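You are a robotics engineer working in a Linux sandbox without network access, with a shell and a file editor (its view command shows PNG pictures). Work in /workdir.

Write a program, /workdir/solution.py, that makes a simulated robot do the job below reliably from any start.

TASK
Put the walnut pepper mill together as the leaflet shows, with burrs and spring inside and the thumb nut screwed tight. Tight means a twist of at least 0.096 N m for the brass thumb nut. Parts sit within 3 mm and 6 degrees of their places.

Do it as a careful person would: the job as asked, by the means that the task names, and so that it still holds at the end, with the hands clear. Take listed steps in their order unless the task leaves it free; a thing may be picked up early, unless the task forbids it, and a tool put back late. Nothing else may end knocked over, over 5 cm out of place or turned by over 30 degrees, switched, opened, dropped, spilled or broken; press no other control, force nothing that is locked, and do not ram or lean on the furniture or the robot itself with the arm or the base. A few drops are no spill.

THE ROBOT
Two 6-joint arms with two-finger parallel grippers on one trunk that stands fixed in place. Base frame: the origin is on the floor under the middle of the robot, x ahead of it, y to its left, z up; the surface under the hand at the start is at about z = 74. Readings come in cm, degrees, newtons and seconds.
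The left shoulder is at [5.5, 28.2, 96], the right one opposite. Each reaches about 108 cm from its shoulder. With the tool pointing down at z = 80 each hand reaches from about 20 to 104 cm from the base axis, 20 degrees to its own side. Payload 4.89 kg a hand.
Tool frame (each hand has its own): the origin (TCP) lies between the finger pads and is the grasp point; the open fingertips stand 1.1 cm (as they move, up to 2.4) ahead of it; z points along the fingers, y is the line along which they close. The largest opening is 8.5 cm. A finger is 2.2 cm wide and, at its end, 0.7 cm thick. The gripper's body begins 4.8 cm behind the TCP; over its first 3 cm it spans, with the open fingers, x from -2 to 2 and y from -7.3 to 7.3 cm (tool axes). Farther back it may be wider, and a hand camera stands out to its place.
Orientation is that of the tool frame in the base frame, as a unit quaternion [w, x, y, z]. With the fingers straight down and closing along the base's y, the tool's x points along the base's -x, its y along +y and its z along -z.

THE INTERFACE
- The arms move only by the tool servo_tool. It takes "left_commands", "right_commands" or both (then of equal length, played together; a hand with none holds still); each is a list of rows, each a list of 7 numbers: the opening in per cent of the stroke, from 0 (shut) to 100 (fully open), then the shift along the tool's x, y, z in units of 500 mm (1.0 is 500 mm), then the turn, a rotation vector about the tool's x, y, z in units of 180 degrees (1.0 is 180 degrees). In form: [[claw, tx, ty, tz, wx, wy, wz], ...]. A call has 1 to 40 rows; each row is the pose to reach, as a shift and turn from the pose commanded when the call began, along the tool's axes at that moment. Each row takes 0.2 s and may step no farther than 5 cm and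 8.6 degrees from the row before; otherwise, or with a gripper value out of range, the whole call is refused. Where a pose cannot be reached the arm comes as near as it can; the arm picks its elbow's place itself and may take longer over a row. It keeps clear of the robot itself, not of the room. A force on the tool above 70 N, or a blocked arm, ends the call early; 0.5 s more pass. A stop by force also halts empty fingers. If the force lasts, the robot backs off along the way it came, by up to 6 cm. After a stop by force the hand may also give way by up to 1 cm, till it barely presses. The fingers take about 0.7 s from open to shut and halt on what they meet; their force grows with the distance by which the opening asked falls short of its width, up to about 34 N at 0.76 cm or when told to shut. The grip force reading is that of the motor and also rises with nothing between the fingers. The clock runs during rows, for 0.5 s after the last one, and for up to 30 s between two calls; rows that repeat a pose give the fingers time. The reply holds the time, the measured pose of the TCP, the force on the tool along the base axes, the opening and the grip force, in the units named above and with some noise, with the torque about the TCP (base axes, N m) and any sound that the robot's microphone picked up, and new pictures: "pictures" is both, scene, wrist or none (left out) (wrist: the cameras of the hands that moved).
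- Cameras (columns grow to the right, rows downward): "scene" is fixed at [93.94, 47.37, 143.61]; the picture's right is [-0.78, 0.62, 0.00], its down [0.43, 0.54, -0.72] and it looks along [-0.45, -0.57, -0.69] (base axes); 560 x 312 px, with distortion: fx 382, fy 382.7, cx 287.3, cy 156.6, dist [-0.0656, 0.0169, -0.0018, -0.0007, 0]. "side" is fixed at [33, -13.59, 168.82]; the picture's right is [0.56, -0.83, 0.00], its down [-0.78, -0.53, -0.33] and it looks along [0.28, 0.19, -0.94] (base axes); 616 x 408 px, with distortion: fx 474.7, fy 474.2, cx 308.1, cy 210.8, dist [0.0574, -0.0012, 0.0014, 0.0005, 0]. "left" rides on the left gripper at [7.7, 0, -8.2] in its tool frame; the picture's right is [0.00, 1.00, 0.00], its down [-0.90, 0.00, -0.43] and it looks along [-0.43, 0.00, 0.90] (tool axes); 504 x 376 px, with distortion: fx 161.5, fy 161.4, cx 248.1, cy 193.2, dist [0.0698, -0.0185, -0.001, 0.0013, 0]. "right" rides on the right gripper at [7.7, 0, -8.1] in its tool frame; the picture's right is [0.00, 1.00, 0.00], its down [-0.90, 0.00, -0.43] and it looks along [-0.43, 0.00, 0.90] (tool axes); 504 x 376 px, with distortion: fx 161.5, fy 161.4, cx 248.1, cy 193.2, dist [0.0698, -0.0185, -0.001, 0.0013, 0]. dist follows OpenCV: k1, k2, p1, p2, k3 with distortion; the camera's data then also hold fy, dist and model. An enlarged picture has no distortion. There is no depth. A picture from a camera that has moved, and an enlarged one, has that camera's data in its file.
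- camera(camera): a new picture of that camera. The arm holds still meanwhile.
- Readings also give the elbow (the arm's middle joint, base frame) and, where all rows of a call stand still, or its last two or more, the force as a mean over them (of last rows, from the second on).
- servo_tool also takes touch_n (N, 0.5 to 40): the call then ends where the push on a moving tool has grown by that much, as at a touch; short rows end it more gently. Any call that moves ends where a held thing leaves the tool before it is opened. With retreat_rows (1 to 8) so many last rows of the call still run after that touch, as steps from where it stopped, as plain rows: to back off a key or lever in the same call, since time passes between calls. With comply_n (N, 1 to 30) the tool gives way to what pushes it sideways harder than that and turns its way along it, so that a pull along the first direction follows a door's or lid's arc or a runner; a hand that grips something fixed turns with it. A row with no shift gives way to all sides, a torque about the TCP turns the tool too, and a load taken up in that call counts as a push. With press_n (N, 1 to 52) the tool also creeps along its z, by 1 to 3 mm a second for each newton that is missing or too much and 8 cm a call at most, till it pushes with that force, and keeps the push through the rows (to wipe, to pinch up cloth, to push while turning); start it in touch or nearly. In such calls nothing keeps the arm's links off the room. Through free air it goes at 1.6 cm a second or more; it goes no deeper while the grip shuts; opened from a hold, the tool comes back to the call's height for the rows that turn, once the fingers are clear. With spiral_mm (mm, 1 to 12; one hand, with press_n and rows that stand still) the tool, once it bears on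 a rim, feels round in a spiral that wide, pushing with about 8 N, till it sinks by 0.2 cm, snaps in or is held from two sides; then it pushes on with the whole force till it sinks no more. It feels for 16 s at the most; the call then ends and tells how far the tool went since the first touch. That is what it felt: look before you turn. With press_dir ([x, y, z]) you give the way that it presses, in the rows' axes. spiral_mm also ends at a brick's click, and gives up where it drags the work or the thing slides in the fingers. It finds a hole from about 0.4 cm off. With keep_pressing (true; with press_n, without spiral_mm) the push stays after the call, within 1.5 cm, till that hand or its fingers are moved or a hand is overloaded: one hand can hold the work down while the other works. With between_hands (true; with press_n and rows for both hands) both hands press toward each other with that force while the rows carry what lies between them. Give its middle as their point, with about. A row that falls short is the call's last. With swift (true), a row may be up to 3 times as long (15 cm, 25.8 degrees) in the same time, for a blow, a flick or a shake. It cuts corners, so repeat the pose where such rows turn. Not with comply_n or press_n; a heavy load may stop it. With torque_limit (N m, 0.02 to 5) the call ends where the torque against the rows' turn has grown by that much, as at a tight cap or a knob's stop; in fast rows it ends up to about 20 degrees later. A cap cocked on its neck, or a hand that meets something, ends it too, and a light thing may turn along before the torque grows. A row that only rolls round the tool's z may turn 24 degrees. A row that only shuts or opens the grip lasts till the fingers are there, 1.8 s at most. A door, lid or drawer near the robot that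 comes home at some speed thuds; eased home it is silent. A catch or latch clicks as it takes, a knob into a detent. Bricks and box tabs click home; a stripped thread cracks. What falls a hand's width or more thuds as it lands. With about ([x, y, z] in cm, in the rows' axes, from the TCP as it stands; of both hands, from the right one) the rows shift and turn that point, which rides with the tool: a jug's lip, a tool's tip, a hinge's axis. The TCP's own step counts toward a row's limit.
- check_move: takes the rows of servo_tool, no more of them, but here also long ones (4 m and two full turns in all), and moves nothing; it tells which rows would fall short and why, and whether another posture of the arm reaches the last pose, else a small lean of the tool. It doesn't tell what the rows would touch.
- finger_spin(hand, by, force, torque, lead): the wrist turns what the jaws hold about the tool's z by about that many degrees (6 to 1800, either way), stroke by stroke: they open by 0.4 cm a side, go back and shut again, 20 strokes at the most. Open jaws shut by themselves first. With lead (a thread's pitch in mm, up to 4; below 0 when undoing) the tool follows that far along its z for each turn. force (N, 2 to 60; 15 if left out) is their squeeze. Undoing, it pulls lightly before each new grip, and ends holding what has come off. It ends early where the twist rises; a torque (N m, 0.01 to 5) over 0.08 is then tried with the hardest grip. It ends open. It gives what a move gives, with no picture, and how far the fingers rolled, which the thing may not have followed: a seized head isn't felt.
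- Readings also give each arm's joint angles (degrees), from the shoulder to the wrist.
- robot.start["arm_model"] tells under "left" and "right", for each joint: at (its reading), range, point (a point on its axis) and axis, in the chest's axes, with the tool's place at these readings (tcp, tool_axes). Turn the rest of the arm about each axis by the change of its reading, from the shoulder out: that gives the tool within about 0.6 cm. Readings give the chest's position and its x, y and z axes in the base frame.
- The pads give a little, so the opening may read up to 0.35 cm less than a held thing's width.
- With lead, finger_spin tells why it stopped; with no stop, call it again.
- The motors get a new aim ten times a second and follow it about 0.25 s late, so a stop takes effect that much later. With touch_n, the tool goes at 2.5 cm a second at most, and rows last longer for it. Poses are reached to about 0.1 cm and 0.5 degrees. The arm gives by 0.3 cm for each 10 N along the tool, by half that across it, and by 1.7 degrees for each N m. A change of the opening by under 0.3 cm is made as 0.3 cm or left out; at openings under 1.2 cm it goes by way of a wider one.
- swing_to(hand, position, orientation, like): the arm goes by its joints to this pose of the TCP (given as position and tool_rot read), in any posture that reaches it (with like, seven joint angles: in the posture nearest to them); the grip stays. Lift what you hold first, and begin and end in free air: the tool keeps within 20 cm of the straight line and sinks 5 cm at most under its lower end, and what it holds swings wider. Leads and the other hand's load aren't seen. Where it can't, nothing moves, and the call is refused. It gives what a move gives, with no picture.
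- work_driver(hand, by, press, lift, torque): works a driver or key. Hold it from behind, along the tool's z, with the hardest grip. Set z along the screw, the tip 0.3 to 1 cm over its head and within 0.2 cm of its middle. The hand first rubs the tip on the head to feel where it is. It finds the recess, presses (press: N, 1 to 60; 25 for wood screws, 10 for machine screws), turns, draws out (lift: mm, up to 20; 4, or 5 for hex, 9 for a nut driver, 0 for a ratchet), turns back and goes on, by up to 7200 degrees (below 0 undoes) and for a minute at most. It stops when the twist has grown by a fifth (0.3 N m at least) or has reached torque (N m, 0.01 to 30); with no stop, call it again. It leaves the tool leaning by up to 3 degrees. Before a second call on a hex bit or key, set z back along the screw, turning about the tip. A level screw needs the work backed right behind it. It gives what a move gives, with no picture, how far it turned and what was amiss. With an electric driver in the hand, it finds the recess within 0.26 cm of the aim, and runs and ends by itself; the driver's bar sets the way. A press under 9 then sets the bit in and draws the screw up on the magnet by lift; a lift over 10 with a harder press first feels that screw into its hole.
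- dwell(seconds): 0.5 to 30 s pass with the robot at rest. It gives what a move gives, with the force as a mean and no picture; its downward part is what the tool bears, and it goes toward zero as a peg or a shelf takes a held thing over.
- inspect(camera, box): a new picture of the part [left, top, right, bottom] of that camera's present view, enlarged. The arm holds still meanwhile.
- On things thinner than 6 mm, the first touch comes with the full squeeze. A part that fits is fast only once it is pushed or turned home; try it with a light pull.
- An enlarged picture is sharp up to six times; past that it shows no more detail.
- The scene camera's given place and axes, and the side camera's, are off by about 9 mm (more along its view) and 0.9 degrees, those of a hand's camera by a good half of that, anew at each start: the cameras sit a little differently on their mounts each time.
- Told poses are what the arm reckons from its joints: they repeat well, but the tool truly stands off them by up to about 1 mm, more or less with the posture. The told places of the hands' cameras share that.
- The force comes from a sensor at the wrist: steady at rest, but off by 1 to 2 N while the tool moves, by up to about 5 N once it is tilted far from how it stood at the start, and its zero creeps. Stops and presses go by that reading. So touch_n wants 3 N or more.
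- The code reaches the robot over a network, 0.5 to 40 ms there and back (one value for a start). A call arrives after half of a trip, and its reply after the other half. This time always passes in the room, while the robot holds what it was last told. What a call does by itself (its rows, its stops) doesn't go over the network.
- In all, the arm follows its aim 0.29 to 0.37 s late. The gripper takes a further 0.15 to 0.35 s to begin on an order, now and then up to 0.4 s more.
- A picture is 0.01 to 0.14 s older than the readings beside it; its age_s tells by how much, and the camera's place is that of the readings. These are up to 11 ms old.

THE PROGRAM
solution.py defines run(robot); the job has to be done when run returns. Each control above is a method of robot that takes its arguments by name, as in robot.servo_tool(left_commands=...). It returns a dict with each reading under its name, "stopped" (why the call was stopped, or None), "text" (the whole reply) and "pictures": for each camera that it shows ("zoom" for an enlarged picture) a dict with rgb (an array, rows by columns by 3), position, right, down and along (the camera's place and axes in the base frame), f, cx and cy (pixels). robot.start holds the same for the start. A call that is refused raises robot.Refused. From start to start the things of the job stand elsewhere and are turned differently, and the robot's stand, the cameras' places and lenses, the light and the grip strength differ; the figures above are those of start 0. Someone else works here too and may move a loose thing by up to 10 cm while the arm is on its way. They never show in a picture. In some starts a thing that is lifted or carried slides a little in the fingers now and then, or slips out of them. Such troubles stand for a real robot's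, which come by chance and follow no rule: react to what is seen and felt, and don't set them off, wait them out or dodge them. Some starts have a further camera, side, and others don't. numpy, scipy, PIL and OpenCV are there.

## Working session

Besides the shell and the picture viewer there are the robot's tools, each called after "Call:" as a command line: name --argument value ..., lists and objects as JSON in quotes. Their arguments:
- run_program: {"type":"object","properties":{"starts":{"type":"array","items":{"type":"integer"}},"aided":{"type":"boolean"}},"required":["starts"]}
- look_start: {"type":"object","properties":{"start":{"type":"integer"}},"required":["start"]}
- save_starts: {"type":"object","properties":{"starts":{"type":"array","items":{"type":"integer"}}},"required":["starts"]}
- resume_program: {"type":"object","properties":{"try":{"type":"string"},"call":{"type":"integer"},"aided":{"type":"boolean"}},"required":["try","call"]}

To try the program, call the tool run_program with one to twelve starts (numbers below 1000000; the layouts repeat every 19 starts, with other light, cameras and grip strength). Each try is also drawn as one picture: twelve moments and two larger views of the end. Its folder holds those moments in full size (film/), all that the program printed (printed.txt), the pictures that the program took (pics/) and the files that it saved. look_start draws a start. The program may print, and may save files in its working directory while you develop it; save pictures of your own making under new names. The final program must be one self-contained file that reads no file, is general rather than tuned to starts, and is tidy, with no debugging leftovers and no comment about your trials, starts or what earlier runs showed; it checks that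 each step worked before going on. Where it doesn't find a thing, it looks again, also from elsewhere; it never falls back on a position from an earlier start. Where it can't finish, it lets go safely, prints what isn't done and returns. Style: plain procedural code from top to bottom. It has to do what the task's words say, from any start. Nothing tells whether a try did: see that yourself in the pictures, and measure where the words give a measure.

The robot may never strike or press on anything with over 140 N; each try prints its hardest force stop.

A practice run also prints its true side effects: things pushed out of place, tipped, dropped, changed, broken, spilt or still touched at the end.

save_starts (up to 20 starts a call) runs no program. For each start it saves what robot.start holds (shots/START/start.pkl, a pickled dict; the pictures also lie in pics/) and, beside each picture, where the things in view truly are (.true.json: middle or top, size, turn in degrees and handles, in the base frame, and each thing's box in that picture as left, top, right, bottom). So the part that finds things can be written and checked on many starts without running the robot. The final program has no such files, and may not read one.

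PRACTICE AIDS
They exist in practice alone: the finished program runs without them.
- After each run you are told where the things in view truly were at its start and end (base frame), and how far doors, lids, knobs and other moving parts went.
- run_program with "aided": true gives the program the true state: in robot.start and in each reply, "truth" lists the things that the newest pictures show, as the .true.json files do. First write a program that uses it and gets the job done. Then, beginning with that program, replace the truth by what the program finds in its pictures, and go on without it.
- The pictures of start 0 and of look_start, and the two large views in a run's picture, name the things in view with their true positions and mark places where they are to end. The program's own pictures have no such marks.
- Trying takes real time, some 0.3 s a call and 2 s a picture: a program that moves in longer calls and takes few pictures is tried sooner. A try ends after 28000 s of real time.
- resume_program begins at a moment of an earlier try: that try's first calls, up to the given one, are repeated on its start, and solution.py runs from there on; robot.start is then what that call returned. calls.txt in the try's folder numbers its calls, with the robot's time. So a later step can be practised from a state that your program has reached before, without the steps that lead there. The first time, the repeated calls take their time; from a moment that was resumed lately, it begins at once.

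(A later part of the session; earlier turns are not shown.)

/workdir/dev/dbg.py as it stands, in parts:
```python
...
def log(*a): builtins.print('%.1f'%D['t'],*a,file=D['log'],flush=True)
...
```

Call:
run_program --starts '[2,5,11,12,18,10]' --aided true

```text
start 2: the program ran to its end; ended at 1047 s after 412 calls; force stops 0; side effects: none; picture: runs/020_start2/film.png
truly, at the start (base frame, cm): mill foot middle [66.6, 17.9, 82.6], turned 52.0 degrees; white cone burr middle [58.7, 18.5, 76.0], turned 18.0 degrees; grey ring burr middle [55.0, 13.8, 75.5], turned 126.0 degrees; steel spring middle [75.9, 15.6, 76.4], turned 28.0 degrees; walnut barrel middle [70.2, 31.3, 79.6], turned -100.0 degrees; brass bearing disc middle [79.3, 5.8, 75.7], turned 90.0 degrees; walnut mill head middle [70.3, -5.9, 76.4], turned 146.0 degrees; brass crank middle [60.4, -12.3, 76.3], turned -158.0 degrees; brass thumb nut middle [56.7, 5.7, 76.1], turned -28.0 degrees; grey plastic board middle [70.5, 9.6, 74.6], turned -90.0 degrees
truly, at the end (base frame, cm): mill foot middle [66.4, 17.5, 82.6], turned 51.0 degrees; white cone burr middle [66.4, 17.5, 77.4], turned -128.0 degrees; grey ring burr middle [66.4, 17.6, 77.5], turned 150.0 degrees; steel spring middle [66.4, 17.5, 79.4], turned -2.0 degrees; walnut barrel middle [66.4, 17.6, 81.0], turned -114.0 degrees; brass bearing disc middle [66.5, 17.5, 85.3], turned 93.0 degrees; walnut mill head middle [66.5, 17.5, 87.0], turned 169.0 degrees; brass crank middle [64.5, 19.0, 89.3], turned 141.0 degrees; brass thumb nut middle [66.4, 17.5, 90.1], turned 12.0 degrees; herb rub tin middle [43.8, 71.5, 75.2], turned -79.0 degrees
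189 #87 the cone catches on the shaft
194 #90 the right hand has no free way
421 #176 the spring can't be brought down to its seat with this grip
427 #178 the right hand has no free way
1020 #400 the nut stands a twist of 0.19 N m
1047 #412 the mill is put together

start 5: the program ran to its end; ended at 663 s after 300 calls; force stops 0; side effects: pm crank is still touched; picture: runs/020_start5/film.png
truly, at the start (base frame, cm): mill foot middle [73.9, 13.2, 82.6], turned 138.0 degrees; white cone burr middle [59.0, -7.0, 76.0], turned -144.0 degrees; grey ring burr middle [50.1, -11.0, 74.9], turned -14.0 degrees; steel spring middle [73.3, -4.9, 76.4], turned 161.0 degrees; walnut barrel middle [65.8, 22.9, 79.6], turned 13.0 degrees; brass bearing disc middle [72.9, -28.0, 75.7], turned 5.0 degrees; walnut mill head middle [64.9, -21.7, 76.4], turned -101.0 degrees; brass crank middle [50.1, 7.5, 75.9], turned -163.0 degrees; brass thumb nut middle [48.2, -16.2, 74.9], turned -82.0 degrees; grey plastic board middle [65.8, -3.7, 74.6], turned -90.0 degrees
truly, at the end (base frame, cm): mill foot middle [74.0, 13.1, 82.6], turned 137.0 degrees; white cone burr middle [74.0, 13.1, 77.4], turned -134.0 degrees; grey ring burr middle [74.0, 13.0, 77.5], turned 17.0 degrees; steel spring middle [74.1, 13.0, 79.4], turned 134.0 degrees; walnut barrel middle [74.0, 13.0, 81.0], turned 2.0 degrees; brass bearing disc middle [74.0, 13.1, 85.3], turned -84.0 degrees; walnut mill head middle [74.1, 13.0, 87.0], turned -71.0 degrees; brass crank middle [76.4, 13.3, 93.0], turned 7.0 degrees; brass thumb nut middle [48.2, -16.2, 74.9], turned -82.0 degrees; pepper mill leaflet middle [92.7, 1.4, 87.3], turned -90.0 degrees; grey plastic board middle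 [65.8, -3.8, 74.6], turned -90.0 degrees
truly, parts that move: brown gift box right inner wall turns from 90 (shut) to 0 (open) degrees: -0 at the start, -0 to -0 on the way, -0 at the end; brown gift box right wall top turns from 90 (shut) to 0 (open) degrees: -0 at the start, -0 to -0 on the way, -0 at the end; brown gift box right outer wall turns from 90 (shut) to 0 (open) degrees: -0 at the start, -0 to -0 on the way, -0 at the end; brown gift box right back ear turns from 90 (shut) to 0 (open) degrees: 0 at the start, 0 to 0 on the way, 0 at the end
151 #64 the ring is not where it should be
662 #299 the crank catches on the shaft
664 #300 the left hand has no free way
664 #300 the left hand has no free way
664 #300 the left hand has no free way
664 #300 the left hand has no free way
664 #300 the left hand has no free way
664 #300 the left hand has no free way
664 #300 the left hand has no free way
664 #300 the left hand has no free way
664 #300 the left hand has no free way
664 #300 the left hand has no free way
664 #300 the left hand has no free way
664 #300 the left hand has no free way
664 #300 the left hand has no free way
664 #300 the left hand has no free way
664 #300 the left hand has no free way
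664 #300 the left hand has no free way
664 #300 the left hand has no free way
664 #300 the left hand has no free way
664 #300 the left hand has no free way
664 #300 the left hand has no free way
664 #300 the left hand has no free way
664 #300 the left hand has no free way
664 #300 the left hand has no free way
664 #300 the left hand has no free way
664 #300 the left hand has no free way
664 #300 the left hand has no free way
664 #300 the left hand has no free way
664 #300 the left hand has no free way
664 #300 the left hand has no free way
664 #300 the left hand has no free way
664 #300 the left hand has no free way
664 #300 the left hand has no free way
664 #300 the left hand has no free way
664 #300 the left hand has no free way
664 #300 the left hand has no free way
664 #300 the left hand has no free way
664 #300 the left hand has no free way
664 #300 the left hand has no free way
664 #300 the left hand has no free way
664 #300 the crank could not be put on
664 #300 the left hand has no free way
664 #300 the left hand has no free way
664 #300 not done: crank, nut

start 11: the program ran to its end; ended at 1058 s after 249 calls; force stops 0; side effects: none; picture: runs/020_start11/film.png
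truly, at the start (base frame, cm): mill foot middle [84.1, 18.8, 82.6], turned -72.0 degrees; white cone burr middle [60.3, -6.9, 74.9], turned -79.0 degrees; grey ring burr middle [60.2, 7.1, 75.5], turned -56.0 degrees; steel spring middle [89.6, -10.2, 76.4], turned 11.0 degrees; walnut barrel middle [73.5, 27.5, 79.6], turned 123.0 degrees; brass bearing disc middle [78.4, 3.7, 75.7], turned 24.0 degrees; walnut mill head middle [81.5, -17.9, 76.4], turned -56.0 degrees; brass crank middle [65.1, -21.2, 76.3], turned -175.0 degrees; brass thumb nut middle [66.6, 0.7, 76.1], turned 119.0 degrees; herb rub tin middle [48.8, 66.5, 75.2], turned -79.0 degrees; grey plastic board middle [75.8, 3.0, 74.6], turned -90.0 degrees
truly, at the end (base frame, cm): mill foot middle [68.8, 12.9, 82.6], turned 77.0 degrees; white cone burr middle [60.3, -6.9, 74.9], turned -79.0 degrees; grey ring burr middle [60.2, 7.1, 75.5], turned -56.0 degrees; steel spring middle [89.6, -10.2, 76.4], turned 11.0 degrees; walnut barrel middle [73.5, 27.5, 79.6], turned 123.0 degrees; brass bearing disc middle [78.4, 3.7, 75.7], turned 24.0 degrees; walnut mill head middle [81.5, -17.9, 76.4], turned -56.0 degrees; brass crank middle [65.1, -21.2, 76.3], turned -175.0 degrees; brass thumb nut middle [66.6, 0.7, 76.1], turned 119.0 degrees; herb rub tin middle [48.8, 66.5, 75.2], turned -79.0 degrees; brown gift box right inner wall middle [49.5, 75.8, 74.1], turned to -0.0 degrees (shut 90.0, open 0.0)
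truly, parts that move: brown gift box right inner wall turns from 90 (shut) to 0 (open) degrees: -0 at the start, -0 to -0 on the way, -0 at the end
103 #40 the left hand has no free way
114 #43 the right hand has no free way
163 #55 no hand can get at the cone
206 #72 no hand can get at the cone
281 #88 no hand can get at the cone
353 #104 no hand can get at the cone
428 #120 no hand can get at the cone
503 #136 no hand can get at the cone
577 #152 no hand can get at the cone
652 #168 no hand can get at the cone
727 #184 no hand can get at the cone
802 #200 no hand can get at the cone
876 #216 no hand can get at the cone
950 #232 no hand can get at the cone
1024 #248 no hand can get at the cone
1024 #248 the cone could not be put on
1058 #249 not done: cone, ring, spring, barrel, disc, head, crank, nut

start 12: the program ran to its end; ended at 980 s after 265 calls; force stops 0; side effects: none; picture: runs/020_start12/film.png
truly, at the start (base frame, cm): mill foot middle [57.5, -8.6, 82.6], turned -90.0 degrees; white cone burr middle [47.4, -28.9, 76.0], turned 136.0 degrees; grey ring burr middle [44.7, -3.3, 75.5], turned 88.0 degrees; steel spring middle [71.2, -3.7, 76.4], turned 161.0 degrees; walnut barrel middle [58.7, 14.3, 79.6], turned 51.0 degrees; brass bearing disc middle [66.1, -11.5, 75.7], turned 61.0 degrees; walnut mill head middle [66.7, -36.2, 76.4], turned -144.0 degrees; brass crank middle [50.3, -11.4, 76.3], turned -58.0 degrees; brass thumb nut middle [47.2, 1.4, 76.1], turned -165.0 degrees; grey plastic board middle [61.0, -8.6, 74.6], turned -90.0 degrees; pepper mill leaflet middle [87.5, -5.2, 87.3], turned -91.0 degrees
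truly, at the end (base frame, cm): mill foot middle [57.5, -8.5, 82.6], turned -90.0 degrees; white cone burr middle [57.5, -8.5, 77.4], turned 92.0 degrees; grey ring burr middle [44.7, -3.3, 75.5], turned 88.0 degrees; steel spring middle [71.2, -3.7, 76.4], turned 161.0 degrees; walnut barrel middle [58.7, 14.3, 79.6], turned 51.0 degrees; brass bearing disc middle [66.1, -11.5, 75.7], turned 61.0 degrees; walnut mill head middle [66.7, -36.2, 76.4], turned -144.0 degrees; brass crank middle [50.3, -11.4, 76.3], turned -58.0 degrees; brass thumb nut middle [47.2, 1.4, 76.1], turned -165.0 degrees; herb rub tin middle [33.8, 56.5, 75.2], turned -79.0 degrees; brown gift box right inner wall middle [34.5, 65.8, 74.1], turned to -0.0 degrees (shut 90.0, open 0.0); brown gift box right lid wing middle [50.2, 73.8, 74.1], turned to 0.0 degrees (shut 90.0, open 0.0)
truly, parts that move: brown gift box right inner wall turns from 90 (shut) to 0 (open) degrees: -0 at the start, -0 to -0 on the way, -0 at the end; brown gift box right wall top turns from 90 (shut) to 0 (open) degrees: -0 at the start, -0 to -0 on the way, -0 at the end; brown gift box right back ear turns from 90 (shut) to 0 (open) degrees: 0 at the start, 0 to 0 on the way, 0 at the end; brown gift box right lid wing turns from 90 (shut) to 0 (open) degrees: 0 at the start, 0 to 0 on the way, 0 at the end; brown gift box right outer wall turns from 90 (shut) to 0 (open) degrees: -0 at the start, -0 to -0 on the way, -0 at the end
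133 #56 no hand can get at the ring
168 #72 no hand can get at the ring
234 #88 no hand can get at the ring
300 #104 no hand can get at the ring
362 #120 no hand can get at the ring
430 #136 no hand can get at the ring
498 #152 no hand can get at the ring
563 #168 no hand can get at the ring
626 #184 no hand can get at the ring
693 #200 no hand can get at the ring
760 #216 no hand can get at the ring
825 #232 no hand can get at the ring
887 #248 no hand can get at the ring
953 #264 no hand can get at the ring
953 #264 the ring could not be put on
980 #265 not done: ring, spring, barrel, disc, head, crank, nut

start 18: the program ran to its end; ended at 1348 s after 420 calls; force stops 0; side effects: none; picture: runs/020_start18/film.png
truly, at the start (base frame, cm): mill foot middle [69.2, 7.9, 82.6], turned -57.0 degrees; white cone burr middle [43.7, 0.1, 74.8], turned -139.0 degrees; grey ring burr middle [55.6, 2.6, 76.1], turned 93.0 degrees; steel spring middle [73.6, -16.1, 76.4], turned -178.0 degrees; walnut barrel middle [40.5, 5.9, 76.7], turned -90.0 degrees; brass bearing disc middle [71.0, -2.3, 75.7], turned 113.0 degrees; walnut mill head middle [65.3, -13.6, 76.4], turned -73.0 degrees; brass crank middle [52.5, -36.6, 75.1], turned 159.0 degrees; brass thumb nut middle [51.9, -11.1, 76.1], turned -32.0 degrees; grey plastic board middle [60.8, -7.0, 74.6], turned -90.0 degrees; pepper mill leaflet middle [87.6, -2.9, 87.3], turned -88.0 degrees
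truly, at the end (base frame, cm): mill foot middle [69.2, 7.9, 82.6], turned -57.0 degrees; white cone burr middle [69.2, 7.9, 77.4], turned 33.0 degrees; grey ring burr middle [55.8, 0.9, 76.1], turned 152.0 degrees; steel spring middle [73.6, -16.1, 76.4], turned -178.0 degrees; walnut barrel middle [40.5, 5.9, 76.7], turned -90.0 degrees; brass bearing disc middle [71.0, -2.3, 75.7], turned 113.0 degrees; walnut mill head middle [65.3, -13.6, 76.4], turned -73.0 degrees; brass crank middle [52.5, -36.6, 75.1], turned 159.0 degrees; brass thumb nut middle [51.9, -11.1, 76.1], turned -32.0 degrees; herb rub tin middle [33.8, 56.5, 75.2], turned -79.0 degrees; brown gift box right inner wall middle [34.5, 65.8, 74.1], turned to -0.0 degrees (shut 90.0, open 0.0); brown gift box right back ear middle [42.3, 72.8, 74.1], turned to 0.0 degrees (shut 90.0, open 0.0); brown gift box right lid wing middle [50.2, 73.8, 74.1], turned to 0.0 degrees (shut 90.0, open 0.0); brown gift box right outer wall middle [34.5, 71.9, 74.1], turned to -0.0 degrees (shut 90.0, open 0.0)
truly, parts that move: window handle turns from 0 (shut) to 90 (open) degrees: 0 at the start, 0 to 0 on the way, 0 at the end; brown gift box right inner wall turns from 90 (shut) to 0 (open) degrees: -0 at the start, -0 to -0 on the way, -0 at the end; brown gift box right back ear turns from 90 (shut) to 0 (open) degrees: 0 at the start, 0 to 0 on the way, 0 at the end; brown gift box right lid wing turns from 90 (shut) to 0 (open) degrees: 0 at the start, 0 to 0 on the way, 0 at the end; brown gift box right outer wall turns from 90 (shut) to 0 (open) degrees: -0 at the start, -0 to -0 on the way, -0 at the end
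165 #68 there is no room to look at the mill
278 #101 there is no room to look at the mill
391 #134 there is no room to look at the mill
501 #168 there is no room to look at the mill
571 #186 the left hand was stopped on its way
664 #214 there is no room to look at the mill
776 #247 the ring is not in the fingers as it should be
870 #275 there is no room to look at the mill
983 #309 there is no room to look at the mill
1092 #342 there is no room to look at the mill
1094 #343 the left hand was stopped on its way up
1185 #371 there is no room to look at the mill
1192 #374 the left hand was stopped on its way
1228 #384 the ring is not in the fingers as it should be
1318 #413 there is no room to look at the mill
1318 #413 the ring could not be put on
1348 #420 not done: ring, spring, barrel, disc, head, crank, nut

start 10: the program ran to its end; ended at 1519 s after 538 calls; force stops 0; side effects: none; picture: runs/020_start10/film.png
truly, at the start (base frame, cm): mill foot middle [56.8, -29.7, 82.6], turned -94.0 degrees; white cone burr middle [53.0, -4.8, 76.0], turned 108.0 degrees; grey ring burr middle [44.4, 5.3, 74.9], turned 30.0 degrees; steel spring middle [65.6, -2.1, 76.4], turned -2.0 degrees; walnut barrel middle [59.1, 25.8, 79.6], turned 130.0 degrees; brass bearing disc middle [70.6, -29.2, 75.7], turned -90.0 degrees; walnut mill head middle [64.6, -9.6, 76.4], turned -38.0 degrees; brass crank middle [46.6, -26.1, 76.3], turned -177.0 degrees; brass thumb nut middle [55.2, -20.8, 76.1], turned 119.0 degrees; grey plastic board middle [60.8, -2.0, 74.6], turned -90.0 degrees; pepper mill leaflet middle [87.4, 1.7, 87.3], turned -90.0 degrees
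truly, at the end (base frame, cm): mill foot middle [61.5, 8.0, 82.6], turned -93.0 degrees; white cone burr middle [61.5, 8.0, 77.4], turned 83.0 degrees; grey ring burr middle [61.5, 8.0, 77.5], turned 90.0 degrees; steel spring middle [61.4, 8.0, 79.4], turned -39.0 degrees; walnut barrel middle [61.5, 8.0, 81.0], turned 118.0 degrees; brass bearing disc middle [61.5, 8.0, 85.3], turned -48.0 degrees; walnut mill head middle [61.5, 7.9, 87.0], turned 9.0 degrees; brass crank middle [61.7, 10.3, 89.3], turned 84.0 degrees; brass thumb nut middle [61.5, 8.0, 90.1], turned -82.0 degrees; herb rub tin middle [33.8, 61.5, 75.2], turned -79.0 degrees; brown gift box right inner wall middle [34.5, 70.8, 74.1], turned to -0.0 degrees (shut 90.0, open 0.0); brown gift box right wall top middle [34.5, 73.8, 74.1], turned to -0.0 degrees (shut 90.0, open 0.0); brown gift box right back ear middle [42.3, 77.8, 74.1], turned to 0.0 degrees (shut 90.0, open 0.0)
truly, parts that move: brown gift box right inner wall turns from 90 (shut) to 0 (open) degrees: -0 at the start, -0 to -0 on the way, -0 at the end; brown gift box right wall top turns from 90 (shut) to 0 (open) degrees: -0 at the start, -0 to -0 on the way, -0 at the end; brown gift box right back ear turns from 90 (shut) to 0 (open) degrees: 0 at the start, 0 to 0 on the way, 0 at the end
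220 #87 the left hand was stopped on its way
367 #136 the right hand was stopped on its way
517 #184 the right hand was stopped on its way
715 #243 the right hand was stopped on its way
1204 #458 the left hand was stopped on its way
1492 #526 the nut stands a twist of 0.25 N m
1519 #538 the mill is put together
```

```bash
cd /workdir/dev; cat > lg.sh <<'E'
#!/bin/bash
# lg.sh RUN T0 T1 : compact log between robot times
awk -v a=$2 -v b=$3 '$1>=a && $1<=b' /workdir/runs/$1*/log.txt | grep -v " view \|dwell" | sed "s/servo_tool/st/; s/; the command.*//; s/ {}//; s/{'touch_n': \([0-9.]*\)}/t\1/; s/ T \[[^]]*\]//; s/(.* hand): the force on the tool changed by as much as was asked/TOUCH/" | cut -c1-${4:-150}
E
chmod +x lg.sh; ./lg.sh 020_start2 75 260
```

```text
78.4 #29 st right 14 [ 46.05 -46.   105.29] F [-0.2, 0.3, -0.4] w 8.53 j7 -25.5  
83.5 #30 st left 22 [57.47 20.63 95.45] F [-0.9, -0.9, -0.4] w 3.56 j7 -119.3  
84.8 #31 st left 3 [58.47 18.31 94.61] F [-1.0, -1.5, -0.3] w 3.56 j7 -131.4  
84.8    rest cone [19] 0.70 [58.82 18.46 75.34] z [-0.  0.  1.] yaw 17.1
87.5 #33 st left 2 [58.48 18.32 94.62] F [-0.8, -1.4, -0.2] w 3.56 j7 -131.3  
93.6 #34 st left 15 t10 [58.58 18.31 81.55] F [-1.3, -1.2, -0.5] w 3.56 j7 -131.3  
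93.6    fit ['cone'] [19, 20] 0.65 [58.83 18.49 75.34] z [0. 0. 1.] yaw 17.5
94.7 #36 st left 2 [58.56 18.39 80.61] F [-1.1, -1.3, -0.7] w 3.56 j7 -131.4  
96.7 #37 st left 7 t6 [58.56 18.35 78.02] F [-1.0, -1.4, -0.4] w 3.56 j7 -131.4  
98.5 #38 st left 3 [58.56 18.35 78.02] F [-1.0, -1.4, -0.3] w 2.02 j7 -131.4  
100.2 #39 st left 5 [58.53 18.34 80.52] F [-1.1, -1.3, -1.1] w 2.02 j7 -131.4  
100.2    fit ['cone'] [21] 0.58 [-1.06  0.    2.62] z [ 0.46 -0.   -0.89] yaw 16.7
100.2    fit ['cone'] [21] 0.58 [-1.06  0.    2.62] z [ 0.46 -0.   -0.89] yaw 16.7
103.1 #41 st left 10 [58.57 18.35 94.96] F [-1.6, -1.5, -1.0] w 2.02 j7 -131.4  
108.2 #42 st left 22 [75.77 21.77 95.  ] F [2.0, 0.7, 0.8] w 2.02 j7 -8.4  
109.2 #43 st left 2 t10 [75.77 21.75 95.  ] F [1.9, 0.7, 0.9] w 2.02 j7 -8.5  
110.9 #45 st left 5 [72.19  9.35 94.95] F [1.8, 1.1, 0.9] w 2.02 j7 -0.6  
110.9    fit ['foot'] [22, 23] 0.55 [66.64 17.86 75.17] z [-0. -0.  1.] yaw 53.8
110.9    fit ['cone'] [24] 0.20 [-1.13 -0.09  2.35] z [ 0.45  0.   -0.89] yaw 16.1
110.9    fit ['cone'] [24] 0.44 [-1.16  0.14  2.8 ] z [ 0.45  0.01 -0.89] yaw -4.4
110.9 == lowest_release ['left', 'cone'] -> 1.9500000000000004
113.5 #48 st left 6 [66.72 17.61 94.59] F [1.8, 0.0, 0.3] w 2.02 j7 -26.0  
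114.8 #49 st left 3 [66.72 17.62 93.45] F [1.4, 0.2, 0.6] w 2.02 j7 -26.0  
116.0 #50 st left 3 [66.72 17.53 93.46] F [1.4, 0.1, 1.0] w 2.02 j7 -26.0  
117.2 #51 st left 3 [66.7  17.53 93.46] F [1.3, 0.2, 0.9] w 2.02 j7 -26.0  
119.5 #52 st left 21 t4 [66.71 17.53 92.89] F [1.6, 0.3, 1.5] w 2.02 j7 -25.9 stopped in row 9 TOUCH
121.0 #53 st left 4 [66.62 17.49 93.27] F [1.8, 0.1, 0.6] w 2.02 j7 -25.9  
122.0 #54 st left 2 [66.7  17.61 93.29] F [1.4, 0.0, 0.5] w 2.02 j7 -26.4  
126.2 #55 st left 20 t4 [66.79 17.61 91.74] F [2.0, 0.4, -0.2] w 2.02 j7 -26.4 stopped in row 18 TOUCH
127.6 #56 st left 4 [66.79 17.62 92.18] F [1.5, 0.7, 0.6] w 2.02 j7 -26.4  
128.8 #57 st left 3 [66.51 17.54 92.18] F [1.8, -0.2, 0.4] w 2.02 j7 -36.2  
130.7 #58 st left 8 t4 [66.56 17.55 91.87] F [2.2, 0.2, 1.1] w 2.02 j7 -36.2 stopped in row 7 TOUCH
132.2 #59 st left 4 [66.54 17.54 92.28] F [1.6, 0.3, 0.3] w 2.02 j7 -36.2  
134.2 #60 st left 7 [66.71 17.54 92.25] F [2.0, 1.2, 0.6] w 2.02 j7 -6.9  
136.2 #61 st left 10 t4 [66.74 17.6  91.91] F [2.1, 0.9, 1.6] w 2.02 j7 -6.9 stopped in row 7 TOUCH
137.6 #62 st left 4 [66.66 17.55 92.32] F [2.4, 1.2, 0.9] w 2.02 j7 -6.9  
140.0 #63 st left 9 [66.46 17.53 92.34] F [1.2, -0.1, -0.2] w 2.02 j7 -47.1  
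142.0 #64 st left 10 t4 [66.54 17.55 91.92] F [1.2, 0.1, 0.7] w 2.02 j7 -47.1 stopped in row 7 TOUCH
143.4 #65 st left 4 [66.45 17.52 92.3 ] F [1.5, -0.3, 0.1] w 2.02 j7 -47.0  
146.2 #66 st left 11 [66.72 17.59 92.34] F [2.3, 1.4, 0.5] w 2.02 j7 2.1  
148.3 #67 st left 10 t4 [66.74 17.65 91.92] F [2.5, 1.5, 1.7] w 2.02 j7 2.0 stopped in row 7 TOUCH
149.7 #68 st left 4 [66.74 17.58 92.32] F [2.1, 1.5, 0.7] w 2.02 j7 2.1  
152.9 #69 st left 13 [66.44 17.52 92.33] F [1.3, -0.3, -0.1] w 2.02 j7 -58.2  
155.0 #70 st left 10 t4 [66.54 17.52 91.94] F [1.1, -0.5, 1.1] w 1.94 j7 -58.1 stopped in row 8 TOUCH
156.4 #71 st left 4 [66.42 17.58 92.33] F [0.9, -0.6, -0.1] w 1.94 j7 -58.2  
158.8 #72 st left 9 [66.55 17.55 92.33] F [2.2, 0.8, 0.8] w 1.94 j7 -16.5  
160.9 #73 st left 10 t4 [66.67 17.57 91.86] F [2.2, 0.6, 1.5] w 1.94 j7 -16.6 stopped in row 8 TOUCH
162.4 #74 st left 4 [66.59 17.57 92.28] F [2.3, 0.2, 0.8] w 1.94 j7 -16.6  
164.0 #75 st left 5 [66.48 17.59 92.26] F [1.7, 0.0, 0.0] w 1.94 j7 -36.0  
166.1 #76 st left 10 t4 [66.5  17.58 91.85] F [2.1, 0.1, 0.9] w 1.94 j7 -36.0 stopped in row 8 TOUCH
167.5 #77 st left 4 [66.51 17.56 92.26] F [2.0, -0.1, 0.1] w 1.94 j7 -36.0  
169.6 #78 st left 7 [66.66 17.58 92.31] F [1.9, 0.9, 0.6] w 1.94 j7 -7.2  
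171.6 #79 st left 10 t4 [66.72 17.62 91.87] F [1.8, 1.3, 1.2] w 1.94 j7 -7.3 stopped in row 7 TOUCH
173.0 #80 st left 4 [66.7  17.64 92.3 ] F [1.8, 0.6, 0.7] w 1.94 j7 -7.3  
175.4 #81 st left 9 [66.51 17.54 92.25] F [1.1, -0.5, 0.3] w 1.94 j7 -47.2  
177.5 #82 st left 10 t4 [66.54 17.54 91.9 ] F [1.4, -0.2, 0.8] w 1.94 j7 -47.1 stopped in row 8 TOUCH
178.9 #83 st left 4 [66.43 17.54 92.29] F [1.3, -0.6, 0.0] w 1.94 j7 -47.1  
182.0 #84 st left 11 [66.71 17.59 92.3 ] F [1.8, 1.7, 0.8] w 1.94 j7 2.2  
184.1 #85 st left 10 t4 [66.74 17.65 91.88] F [1.9, 1.2, 1.3] w 1.94 j7 2.2 stopped in row 8 TOUCH
185.5 #86 st left 4 [66.74 17.57 92.3 ] F [1.8, 1.9, 0.2] w 1.94 j7 2.3  
188.7 #87 st left 13 [66.43 17.58 92.29] F [1.1, -0.5, -0.6] w 1.94 j7 -58.6  
188.7 PRINT the cone catches on the shaft
190.0 #88 st left 3 [66.43 17.58 95.15] F [0.4, -0.6, -0.4] w 1.94 j7 -58.5  
190.9 #89 st left 1 [66.45 17.57 95.45] F [0.6, -0.5, -0.3] w 1.94 j7 -58.5  
194.5 #90 st left 15 [ 45.9   45.93 105.28] F [0.2, -0.1, -0.3] w 1.94 j7 -25.1  
194.5 PRINT the right hand has no free way
198.0 #91 st right 14 [ 68.03  -6.28 107.37] F [-0.2, -0.4, 0.0] w 8.53 j7 18.8  
198.0 guesses ring 11 [55.3 13.8 75.6] t27; spring 2 [55.7 12.9 74.8] t87; spring 2 [80.1  4.7 76. ] t92; barrel 11 [68.8 -5.9 79.7] t0; barrel 11 [68
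231.8 #98 st left 15 [65.9   5.56 95.48] F [1.7, 1.4, 0.6] w 1.94 j7 49.8  
238.8 #99 st left 17 t10 [65.96  5.52 79.95] F [1.8, 0.8, 0.8] w 1.94 j7 49.9  
242.9 #100 st left 17 t3.5 [65.94  5.51 78.41] F [1.5, 0.9, 0.8] w 1.94 j7 49.9  
244.7 #101 st left 3 [65.94  5.51 78.41] F [1.2, 0.8, 0.6] w 3.24 j7 49.9  
247.7 #102 st left 12 [65.96  5.55 94.7 ] F [1.8, 0.8, 0.7] w 3.24 j7 49.8  
247.7 checkpoint cone 102
247.7 == stands_well [] -> True
```

```bash
cd /workdir/dev; cat sf.py; sed -n 40,100p dv.py; python sf.py 020_start2 400 3 21 24 22
```

```text
from dv import *
run=glob.glob(f'../runs/{sys.argv[1]}*')[0]
showfits(run,[int(a) for a in sys.argv[4:]],int(sys.argv[2]),int(sys.argv[3]))
def rect(view,pose,xr,yr,s=150,step=.2,plane='xy',z=0,gamma=.7):
    xs=np.arange(xr[0],xr[1],1/s); ys=np.arange(yr[1],yr[0],-1/s)
    X,Y=np.meshgrid(xs,ys); P=np.dstack([X,Y,0*X+z] if plane=='xy' else [X,0*X+z,Y])
    u=np.float32(project(view,place(pose,P))[0])
    im=cv2.remap(view.get('rgb',view['image']),u,None,cv2.INTER_CUBIC)
    m=Image.fromarray(np.uint8(255*(np.clip(im,0,255)/255.)**gamma)).convert('RGBA'); ov=Image.new('RGBA',m.size,(0,0,0,0)); d=ImageDraw.Draw(ov)
    for x in np.arange(np.ceil(xr[0]/step)*step,xr[1],step):
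        d.line([((x-xr[0])*s,0),((x-xr[0])*s,m.height)],fill=(0,255,255,60)); d.text(((x-xr[0])*s+2,2),'%g'%round(x,2),fill=(255,0,255,255))
    for y in np.arange(np.ceil(yr[0]/step)*step,yr[1],step):
        d.line([(0,(yr[1]-y)*s),(m.width,(yr[1]-y)*s)],fill=(0,255,255,60)); d.text((2,(yr[1]-y)*s+1),'%g'%round(y,2),fill=(255,0,255,255))
    return Image.alpha_composite(m,ov).convert('RGB')
def RV(run,i):
    z=L(f'{run}/v{i:03d}.pkl'); v=make_view(cv2.imdecode(z['jpg'],1),z['pose'],z['f'],*z['c'],z['blocks']); v['z']=z; v['id']=i; return v
def fit_items(run):
    for nm,vs,pose,q in L(run+'/fits.pkl'):
        M=MODELS[nm] if isinstance(nm,str) else None
        yield nm,M,vs,pose,q
def fixc(solids):
    return [tuple(s and (dict(s,section=CIRCLE) if len(s['section'][0])==48 else s) for s in p) for p in solids]
def showfits(run,ids,s=378,cols=4):
    ims=[]; seen={}
    for nm,vs,pose,q in L(run+'/fits.pkl'):
        for i,vp in vs:
            if i in ids: seen[i]=(nm,vp,pose,q)
    for i in ids:
        v=RV(run,i)
        if i not in seen: ims.append(draw(v,[],s=s/504,text=str(i))); continue
        nm,vp,pose,q=seen[i]; M=MODELS[nm] if isinstance(nm,str) else make_model(fixc(nm))
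        v=seen_from(v,v['pose']@inverse(vp))
        ims.append(draw(v,[(M,pose)],s=s/504,text='%d %.2f'%(i,q)))
    grid(ims,cols)
def MOS(f):
    z=L(f); v=make_view(cv2.imdecode(z['jpg'],1),z['pose'],z['f'],*z['c'],z['blocks']); n=len(v['image'])
    b=z['board'].copy(); b[2,3]+=0.25*('/016_' in f); eye=v['pose'][:3,3]
    v['covered']=np.unpackbits(z['covered'])[:n*n].reshape(n,n)>0
    v['floor_points']=eye+(eye[2]-b[2,3])*ray(v,np.dstack(np.meshgrid(np.arange(n),np.arange(n))))
    cell=dict(board=b,parts={},done=[],arms=z['arms'])
    return tidy_overview(cell,v,v['covered']),cell,z['truth']
```

View /workdir/pics/s.png

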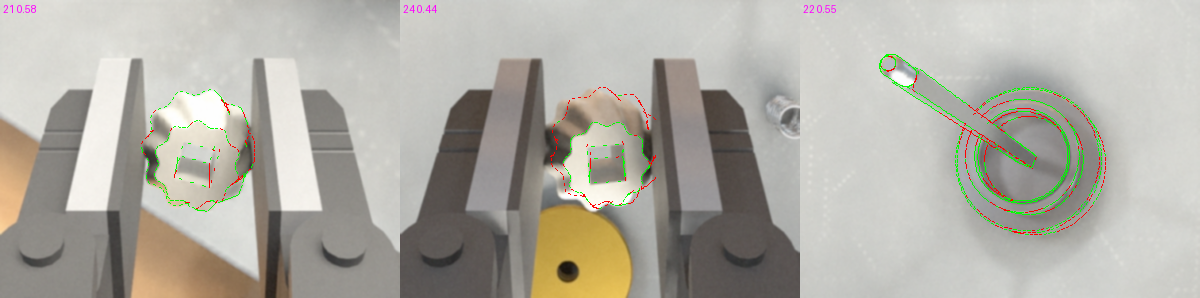

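```bash
cd /workdir/dev; ./lg.sh 020_start2 395 432; echo; ./lg.sh 020_start5 130 160;echo; ./lg.sh 020_start5 545 664 | head -40
```

```text
395.3 #160 st left 12 [76.21 15.83 94.63] F [1.3, 1.2, 0.2] w 2.95 j7 59.5  
395.3    rest spring [47] 0.68 [75.96 15.58 75.29] z [0. 0. 1.] yaw -0.0
399.2 #162 st left 2 [76.12 15.82 94.64] F [1.2, 1.3, 0.3] w 2.95 j7 59.5  
405.0 #163 st left 14 t10 [76.14 15.8  82.11] F [1.5, 1.6, 0.8] w 2.95 j7 59.5  
405.0    fit ['spring'] [47, 48] 0.62 [75.97 15.56 75.29] z [-0.  0.  1.] yaw -0.1
406.2 #165 st left 2 [76.17 15.81 81.17] F [1.2, 1.1, 0.8] w 2.95 j7 59.5  
408.2 #166 st left 7 t6 [76.14 15.81 78.7 ] F [1.1, 1.1, 0.7] w 2.95 j7 59.5  
410.0 #167 st left 3 [76.14 15.81 78.7 ] F [1.2, 1.0, 0.7] w 1.3 j7 59.5  
411.7 #168 st left 5 [76.11 15.79 81.1 ] F [1.6, 0.8, 0.1] w 1.3 j7 59.5  
411.7    fit ['spring'] [49] 0.59 [-1.4  -0.01  3.26] z [ 0.45  0.   -0.89] yaw -117.0
411.7    fit ['spring'] [49] 0.58 [-1.39 -0.01  3.25] z [ 0.45  0.   -0.89] yaw -116.9
415.2 #170 st left 10 [76.09 15.81 95.62] F [1.3, 1.3, -0.1] w 1.3 j7 59.5  
418.2 #171 st left 12 [75.81 22.68 95.66] F [2.0, 0.8, 0.7] w 1.3 j7 -4.3  
419.2 #172 st left 2 t10 [75.81 22.69 95.67] F [2.1, 0.8, 0.3] w 1.3 j7 -4.3  
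421.0 #174 st left 5 [73.34  9.37 95.63] F [1.8, 1.4, 0.7] w 1.3 j7 4.1  
421.0    fit ['mill with ring'] [50, 51] 0.56 [66.56 17.65 75.22] z [ 0. -0.  1.] yaw 48.7
421.0    fit ['spring'] [52] 0.52 [-1.6   0.    3.53] z [ 0.43 -0.01 -0.9 ] yaw -117.7
421.0    fit ['spring'] [52] 0.53 [-1.68  0.    3.66] z [ 0.42 -0.   -0.91] yaw -117.7
421.0 == lowest_release ['left', 'spring'] -> 4.849999999999993
421.0 PRINT the spring can't be brought down to its seat with this grip
423.1 #177 st left 2 [73.34  9.36 95.98] F [2.3, 1.1, 0.4] w 1.3 j7 4.1  
426.8 #178 st left 15 [ 45.93  45.96 105.28] F [0.5, 0.2, -0.3] w 1.3 j7 -25.0  
426.8 PRINT the right hand has no free way
430.4 #179 st right 14 [ 68.07  -6.25 107.39] F [-0.1, -0.5, -0.9] w 8.53 j7 18.9  
430.4 guesses barrel 11 [68.8 -5.9 79.7] t0; barrel 11 [68.8 -5.9 79.7] t0; barrel 11 [68.8 -5.9 79.7] t0; barrel 11 [68.8 -5.9 79.7] t0; disc 18 [79.

131.6 #55 st left 11 [74.08 13.46 94.45] F [-0.3, 0.5, 1.2] w 3.23 j7 48.5  
133.3 #56 st left 5 [72.79 24.22 94.41] F [0.4, 0.4, 1.6] w 3.23 j7 40.3  
135.0 #58 st left 5 [78.2  14.72 94.36] F [-0.8, 1.3, 1.7] w 3.23 j7 47.3  
135.0    fit [] [25, 26] 0.59 [73.83 13.23 75.06] z [0. 0. 1.] yaw 45.2
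135.0    fit [] [25, 26] 0.59 [73.83 13.23 75.06] z [0. 0. 1.] yaw 45.2
135.0 == find_on_shaft ['left', 'cone'] -> -0.007504945658703743
135.0 PRINT the cone is on
135.0 checkpoint ring 59
141.6 #60 st left 12 [ 50.29 -11.02  94.42] F [0.7, 1.2, 1.0] w 4.83 j7 43.3  
141.6    rest ring [27] 0.73 [ 50.15 -10.99  73.97] z [-0.06 -0.02  1.  ] yaw 0.1
144.3 #62 st left 2 [ 50.25 -10.97  94.46] F [-0.1, 0.4, 0.6] w 4.83 j7 45.1  
150.7 #63 st left 15 t10 [ 50.2  -10.97  80.66] F [-0.1, 0.8, 1.1] w 4.83 j7 45.2  
150.7    fit ['ring'] [27, 28] 0.39 [ 50.16 -10.99  74.12] z [-0.06 -0.02  1.  ] yaw 0.1
150.7 PRINT the ring is not where it should be
153.7 #65 st left 11 [ 50.23 -10.99  94.48] F [-0.2, 0.7, 0.5] w 4.83 j7 45.2  
156.5 #66 st left 10 [ 63.09  12.17 107.16] F [-0.5, -0.2, -0.4] w 8.51 j7 15.4  
156.5 guesses mill with cone 45 [73.9 13.3 82.6] t0; ring 21 [46.6 -3.  74.9] t0; spring 5 [73.4 -4.9 76.3] t0; spring 2 [74.7 14.  75.8] t89; spring 

552.4 #244 st left 9 [52.25  8.29 94.49] F [0.3, 0.0, -0.4] w 3.39 j7 21.3  
552.4    rest crank [81] 0.78 [52.55  8.24 75.45] z [-0.24 -0.    0.97] yaw -163.0
558.8 #246 st left 2 [52.28  8.28 94.47] F [0.1, 1.1, 0.3] w 3.39 j7 21.0  
564.9 #247 st left 15 t10 [52.25  8.29 81.43] F [-1.1, 0.6, 1.1] w 3.39 j7 21.0  
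564.9    fit ['crank'] [81, 82] 0.72 [52.57  8.22 75.34] z [-0.24 -0.    0.97] yaw -163.1
566.1 #249 st left 2 [52.24  8.28 80.46] F [-0.4, 1.0, 0.6] w 3.39 j7 21.0  
568.0 #250 st left 6 t6 [52.24  8.25 77.91] F [-1.0, 0.4, 0.6] w 3.39 j7 21.0  
569.9 #251 st left 3 [52.24  8.25 77.9 ] F [-1.0, 0.6, 0.8] w 1.79 j7 21.0  
571.5 #252 st left 5 [52.25  8.26 80.42] F [-0.9, 0.5, -0.5] w 1.79 j7 21.0  
571.5    fit ['crank'] [83] 0.71 [-0.9   0.    2.43] z [ 0.48 -0.01 -0.87] yaw -17.8
571.5    fit ['crank'] [83] 0.71 [-0.89  0.    2.43] z [ 0.47 -0.01 -0.88] yaw -17.5
574.9 #254 st left 11 [52.24  8.25 96.08] F [-0.5, 0.2, -0.7] w 1.79 j7 21.0  
579.8 #255 st left 21 [68.68  4.53 95.98] F [-0.8, -0.1, -0.6] w 1.79 j7 -104.9  
581.2 #256 st left 4 [71.03  3.96 96.05] F [-0.9, -0.4, -0.8] w 1.79 j7 -127.3  
582.7 #257 st left 3 t10 [71.02  3.95 94.55] F [-0.9, 0.0, -0.2] w 1.79 j7 -127.2  
584.5 #259 st left 5 [64.8  15.34 94.52] F [-0.1, -0.9, -0.4] w 1.79 j7 -134.6  
584.5    fit ['mill with head'] [84, 85] 0.52 [74.07 13.01 75.07] z [-0.01  0.    1.  ] yaw 43.9
584.5    fit ['crank'] [86] 0.71 [-0.88 -0.01  2.39] z [ 0.48  0.01 -0.88] yaw -18.1
584.5    fit ['crank'] [86] 0.72 [-0.86  0.    2.38] z [ 0.46 -0.01 -0.89] yaw -17.3
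584.5 == lowest_release ['left', 'crank'] -> 13.05
587.6 #262 st left 6 [73.75 12.88 93.84] F [-0.4, 0.2, -0.6] w 1.79 j7 -136.6  
588.9 #263 st left 3 [73.75 12.88 92.78] F [-0.4, 0.0, -0.7] w 1.79 j7 -136.6  
593.0 #264 st left 21 t4 [73.72 12.97 91.37] F [-1.1, 0.8, -0.5] w 1.79 j7 -136.6 stopped in row 18 TOUCH
594.5 #265 st left 4 [73.73 12.89 91.73] F [-0.2, 0.2, -1.4] w 1.79 j7 -136.5  
595.7 #266 st left 3 [73.78 12.76 91.78] F [-1.0, 0.7, -1.3] w 1.79 j7 -123.3  
597.7 #267 st left 11 t4 [73.82 12.75 91.45] F [-1.1, 0.4, 0.4] w 1.79 j7 -123.4 stopped in row 7 TOUCH
599.1 #268 st left 4 [73.77 12.73 91.78] F [-0.1, 0.7, -1.3] w 1.79 j7 -123.3  
600.8 #269 st left 5 [73.67 12.96 91.81] F [-1.0, 0.6, -0.5] w 1.79 j7 -149.5  
602.9 #270 st left 12 t4 [73.64 13.03 91.41] F [-0.8, 0.7, 0.4] w 1.79 j7 -149.5 stopped in row 8 TOUCH
604.4 #271 st left 4 [73.63 12.96 91.83] F [-0.6, 0.5, -1.2] w 1.79 j7 -149.4  
606.4 #272 st left 7 [73.79 12.68 91.83] F [-0.4, 0.3, -0.9] w 1.79 j7 -109.2  
608.4 #273 st left 11 t4 [73.8  12.75 91.44] F [-1.1, 0.6, 0.1] w 1.79 j7 -109.3 stopped in row 7 TOUCH
609.9 #274 st left 4 [73.82 12.72 91.83] F [-0.9, 0.9, -1.6] w 1.79 j7 -109.3  
612.4 #275 st left 9 [73.7  12.97 91.85] F [0.4, 1.1, -0.1] w 1.79 j7 -162.6  
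614.5 #276 st left 12 t4 [73.71 13.06 91.45] F [-0.5, 1.0, 0.6] w 1.79 j7 -162.7 stopped in row 8 TOUCH
616.0 #277 st left 4 [73.69 12.98 91.85] F [-0.5, 0.7, -0.4] w 1.79 j7 -162.6  
618.9 #278 st left 11 [73.82 12.68 91.81] F [-0.1, 0.7, -1.8] w 1.79 j7 -95.0  
620.9 #279 st left 12 t4 [73.85 12.67 91.5 ] F [-0.4, 0.9, 0.0] w 1.79 j7 -95.0 stopped in row 8 TOUCH
622.4 #280 st left 4 [73.83 12.65 91.82] F [-0.2, 0.5, -1.9] w 1.79 j7 -95.0  
625.7 #281 st left 13 [73.64 13.11 91.86] F [0.1, 1.0, 0.5] w 1.79 j7 -175.1  
```

```bash
cd /workdir/dev; for r in 020_start10 020_start18; do grep -B2 "PRINT the .* hand was stopped\|not in the fingers" ../runs/$r/log.txt | grep -v " view " | sed "s/servo_tool/st/" | cut -c1-330; done
```

```text
217.3    fit ['ring'] [32] 0.79 [-1.2 -0.   2.9] z [ 0.46  0.01 -0.89] yaw 179.8
220.1 #87 st left 11 {} [44.66  5.33 90.15] F [-0.5, -0.4, 1.1] T [0.08, -0.08, -0.06] w 0.0 j7 21.4 stopped in row 8 (left hand): the held thing left the tool; the commanded pose is now the measured one stopped in row 8 (left hand): the held thing left the tool; the commanded pose is now the measured one
220.1 PRINT the left hand was stopped on its way
--
361.9    fit ['ring'] [50] 0.72 [-1.21  0.01  2.48] z [ 0.71 -0.02 -0.7 ] yaw -144.7
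367.3 #136 st right 10 {} [50.16 -2.38 85.17] F [-1.6, 0.6, -0.2] T [-0.01, -0.11, -0.12] w 0.0 j7 8.6 stopped in row 4 (right hand): the held thing left the tool; the commanded pose is now the measured one stopped in row 4 (right hand): the held thing left the tool; the commanded pose is now the measured one
367.3 PRINT the right hand was stopped on its way
--
511.8    fit ['ring'] [68] 0.69 [-1.09  0.    2.42] z [ 0.71 -0.   -0.71] yaw 178.4
517.1 #184 st right 10 {} [52.28 -4.4  85.85] F [-1.6, 0.6, -0.7] T [-0.02, -0.18, -0.07] w 0.0 j7 26.6 stopped in row 5 (right hand): the held thing left the tool; the commanded pose is now the measured one stopped in row 5 (right hand): the held thing left the tool; the commanded pose is now the measured one
517.1 PRINT the right hand was stopped on its way
--
711.6 #242 st right 20 {} [50.22 -2.6  95.09] F [-2.1, 1.0, -0.5] T [-0.06, -0.17, -0.18] w 3.17 j7 8.7  
715.2 #243 st right 17 {'touch_n': 10} [50.19 -2.63 87.37] F [-2.0, 1.2, 0.1] T [-0.06, -0.15, -0.17] w 0.0 j7 8.7 stopped in row 8 (right hand): the held thing left the tool; the commanded pose is now the measured one heard: thud | stopped in row 8 (right hand): the held thing left the tool; the commanded pose is now the measur
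715.2 PRINT the right hand was stopped on its way
--
1201.8 #457 st left 10 {} [ 55.1  -20.69  94.64] F [-1.0, -0.2, 0.2] T [0.01, -0.16, -0.03] w 1.96 j7 -3.2  
1203.9 #458 st left 21 {} [51.82  3.66 98.48] F [-1.1, 0.2, -0.3] T [-0.03, -0.19, -0.02] w 0.0 j7 -1.8 stopped in row 8 (left hand): the held thing left the tool; the commanded pose is now the measured one heard: thud | stopped in row 8 (left hand): the held thing left the tool; the commanded pose is now the measured one
1203.9 PRINT the left hand was stopped on its way
539.8 guesses spring 4 [ 73.7 -16.1  76.3] t0; disc 13 [71.  -2.2 75.6] t0; head 19 [ 65.3 -13.6  76.4] t0; head 3 [70.  -2.7 77.7] t92; head 8 [ 64.9 -13.6  76.4] t176; crank 13 [ 52.5 -36.7  75. ] t0; crank 13 [ 52.5 -36.7  75. ] t0; nut 11 [ 51.9 -11.1  76.1] t0; nut 5 [ 54.6 -37.2  74.9] t0;
571.1 #186 st left 12 {} [55.89 10.8  95.76] F [2.5, -0.2, -0.3] T [0.06, 0.39, 0.01] w 0.0 j7 -0.7 stopped in row 12 (left hand): the held thing left the tool; the commanded pose is now the measured one heard: thud | stopped in row 12 (left hand): the held thing left the tool; the commanded pose is now the measured one
571.1 PRINT the left hand was stopped on its way
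--
774.6 #246 st left 3 {} [56.1  10.85 78.19] F [2.2, 0.5, 0.8] T [-0.04, 0.26, 0.03] w 3.17 j7 3.4  
776.3 #247 st left 5 {} [56.09 10.83 80.7 ] F [2.3, -0.3, -0.2] T [0.05, 0.35, 0.0] w 0.0 j7 3.4 stopped in row 5 (left hand): the held thing left the tool; the commanded pose is now the measured one stopped in row 5 (left hand): the held thing left the tool; the commanded pose is now the measured one
776.3 PRINT the ring is not in the fingers as it should be
--
1092.0 PRINT there is no room to look at the mill
1094.2 #343 st left 11 {} [56.03 10.8  86.91] F [2.0, 0.5, -0.5] T [-0.05, 0.33, 0.02] w 0.0 j7 2.1 stopped in row 5 (left hand): the held thing left the tool; the commanded pose is now the measured one stopped in row 5 (left hand): the held thing left the tool; the commanded pose is now the measured one
1094.2 PRINT the left hand was stopped on its way up
--
1189.7 #373 st left 1 {} [55.41  9.41 95.77] F [2.3, -0.5, -0.1] T [0.07, 0.3, 0.01] w 3.2 j7 -8.7  
1191.6 #374 st left 13 {} [ 50.27  29.32 100.84] F [1.7, -0.4, -0.8] T [0.09, 0.29, -0.01] w 0.0 j7 -13.8 stopped in row 7 (left hand): the held thing left the tool; the commanded pose is now the measured one heard: thud | stopped in row 7 (left hand): the held thing left the tool; the commanded pose is now the measured one
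1191.6 PRINT the left hand was stopped on its way
--
1220.3 #383 st left 12 {} [56.01 10.83 95.74] F [2.2, 0.1, -0.2] T [0.02, 0.35, 0.02] w 0.0 j7 -0.9  
1227.7 #384 st left 18 {'touch_n': 10} [55.99 10.84 79.68] F [1.9, -0.1, 0.3] T [0.02, 0.27, 0.0] w 0.0 j7 -0.9  
1227.7 PRINT the ring is not in the fingers as it should be
```

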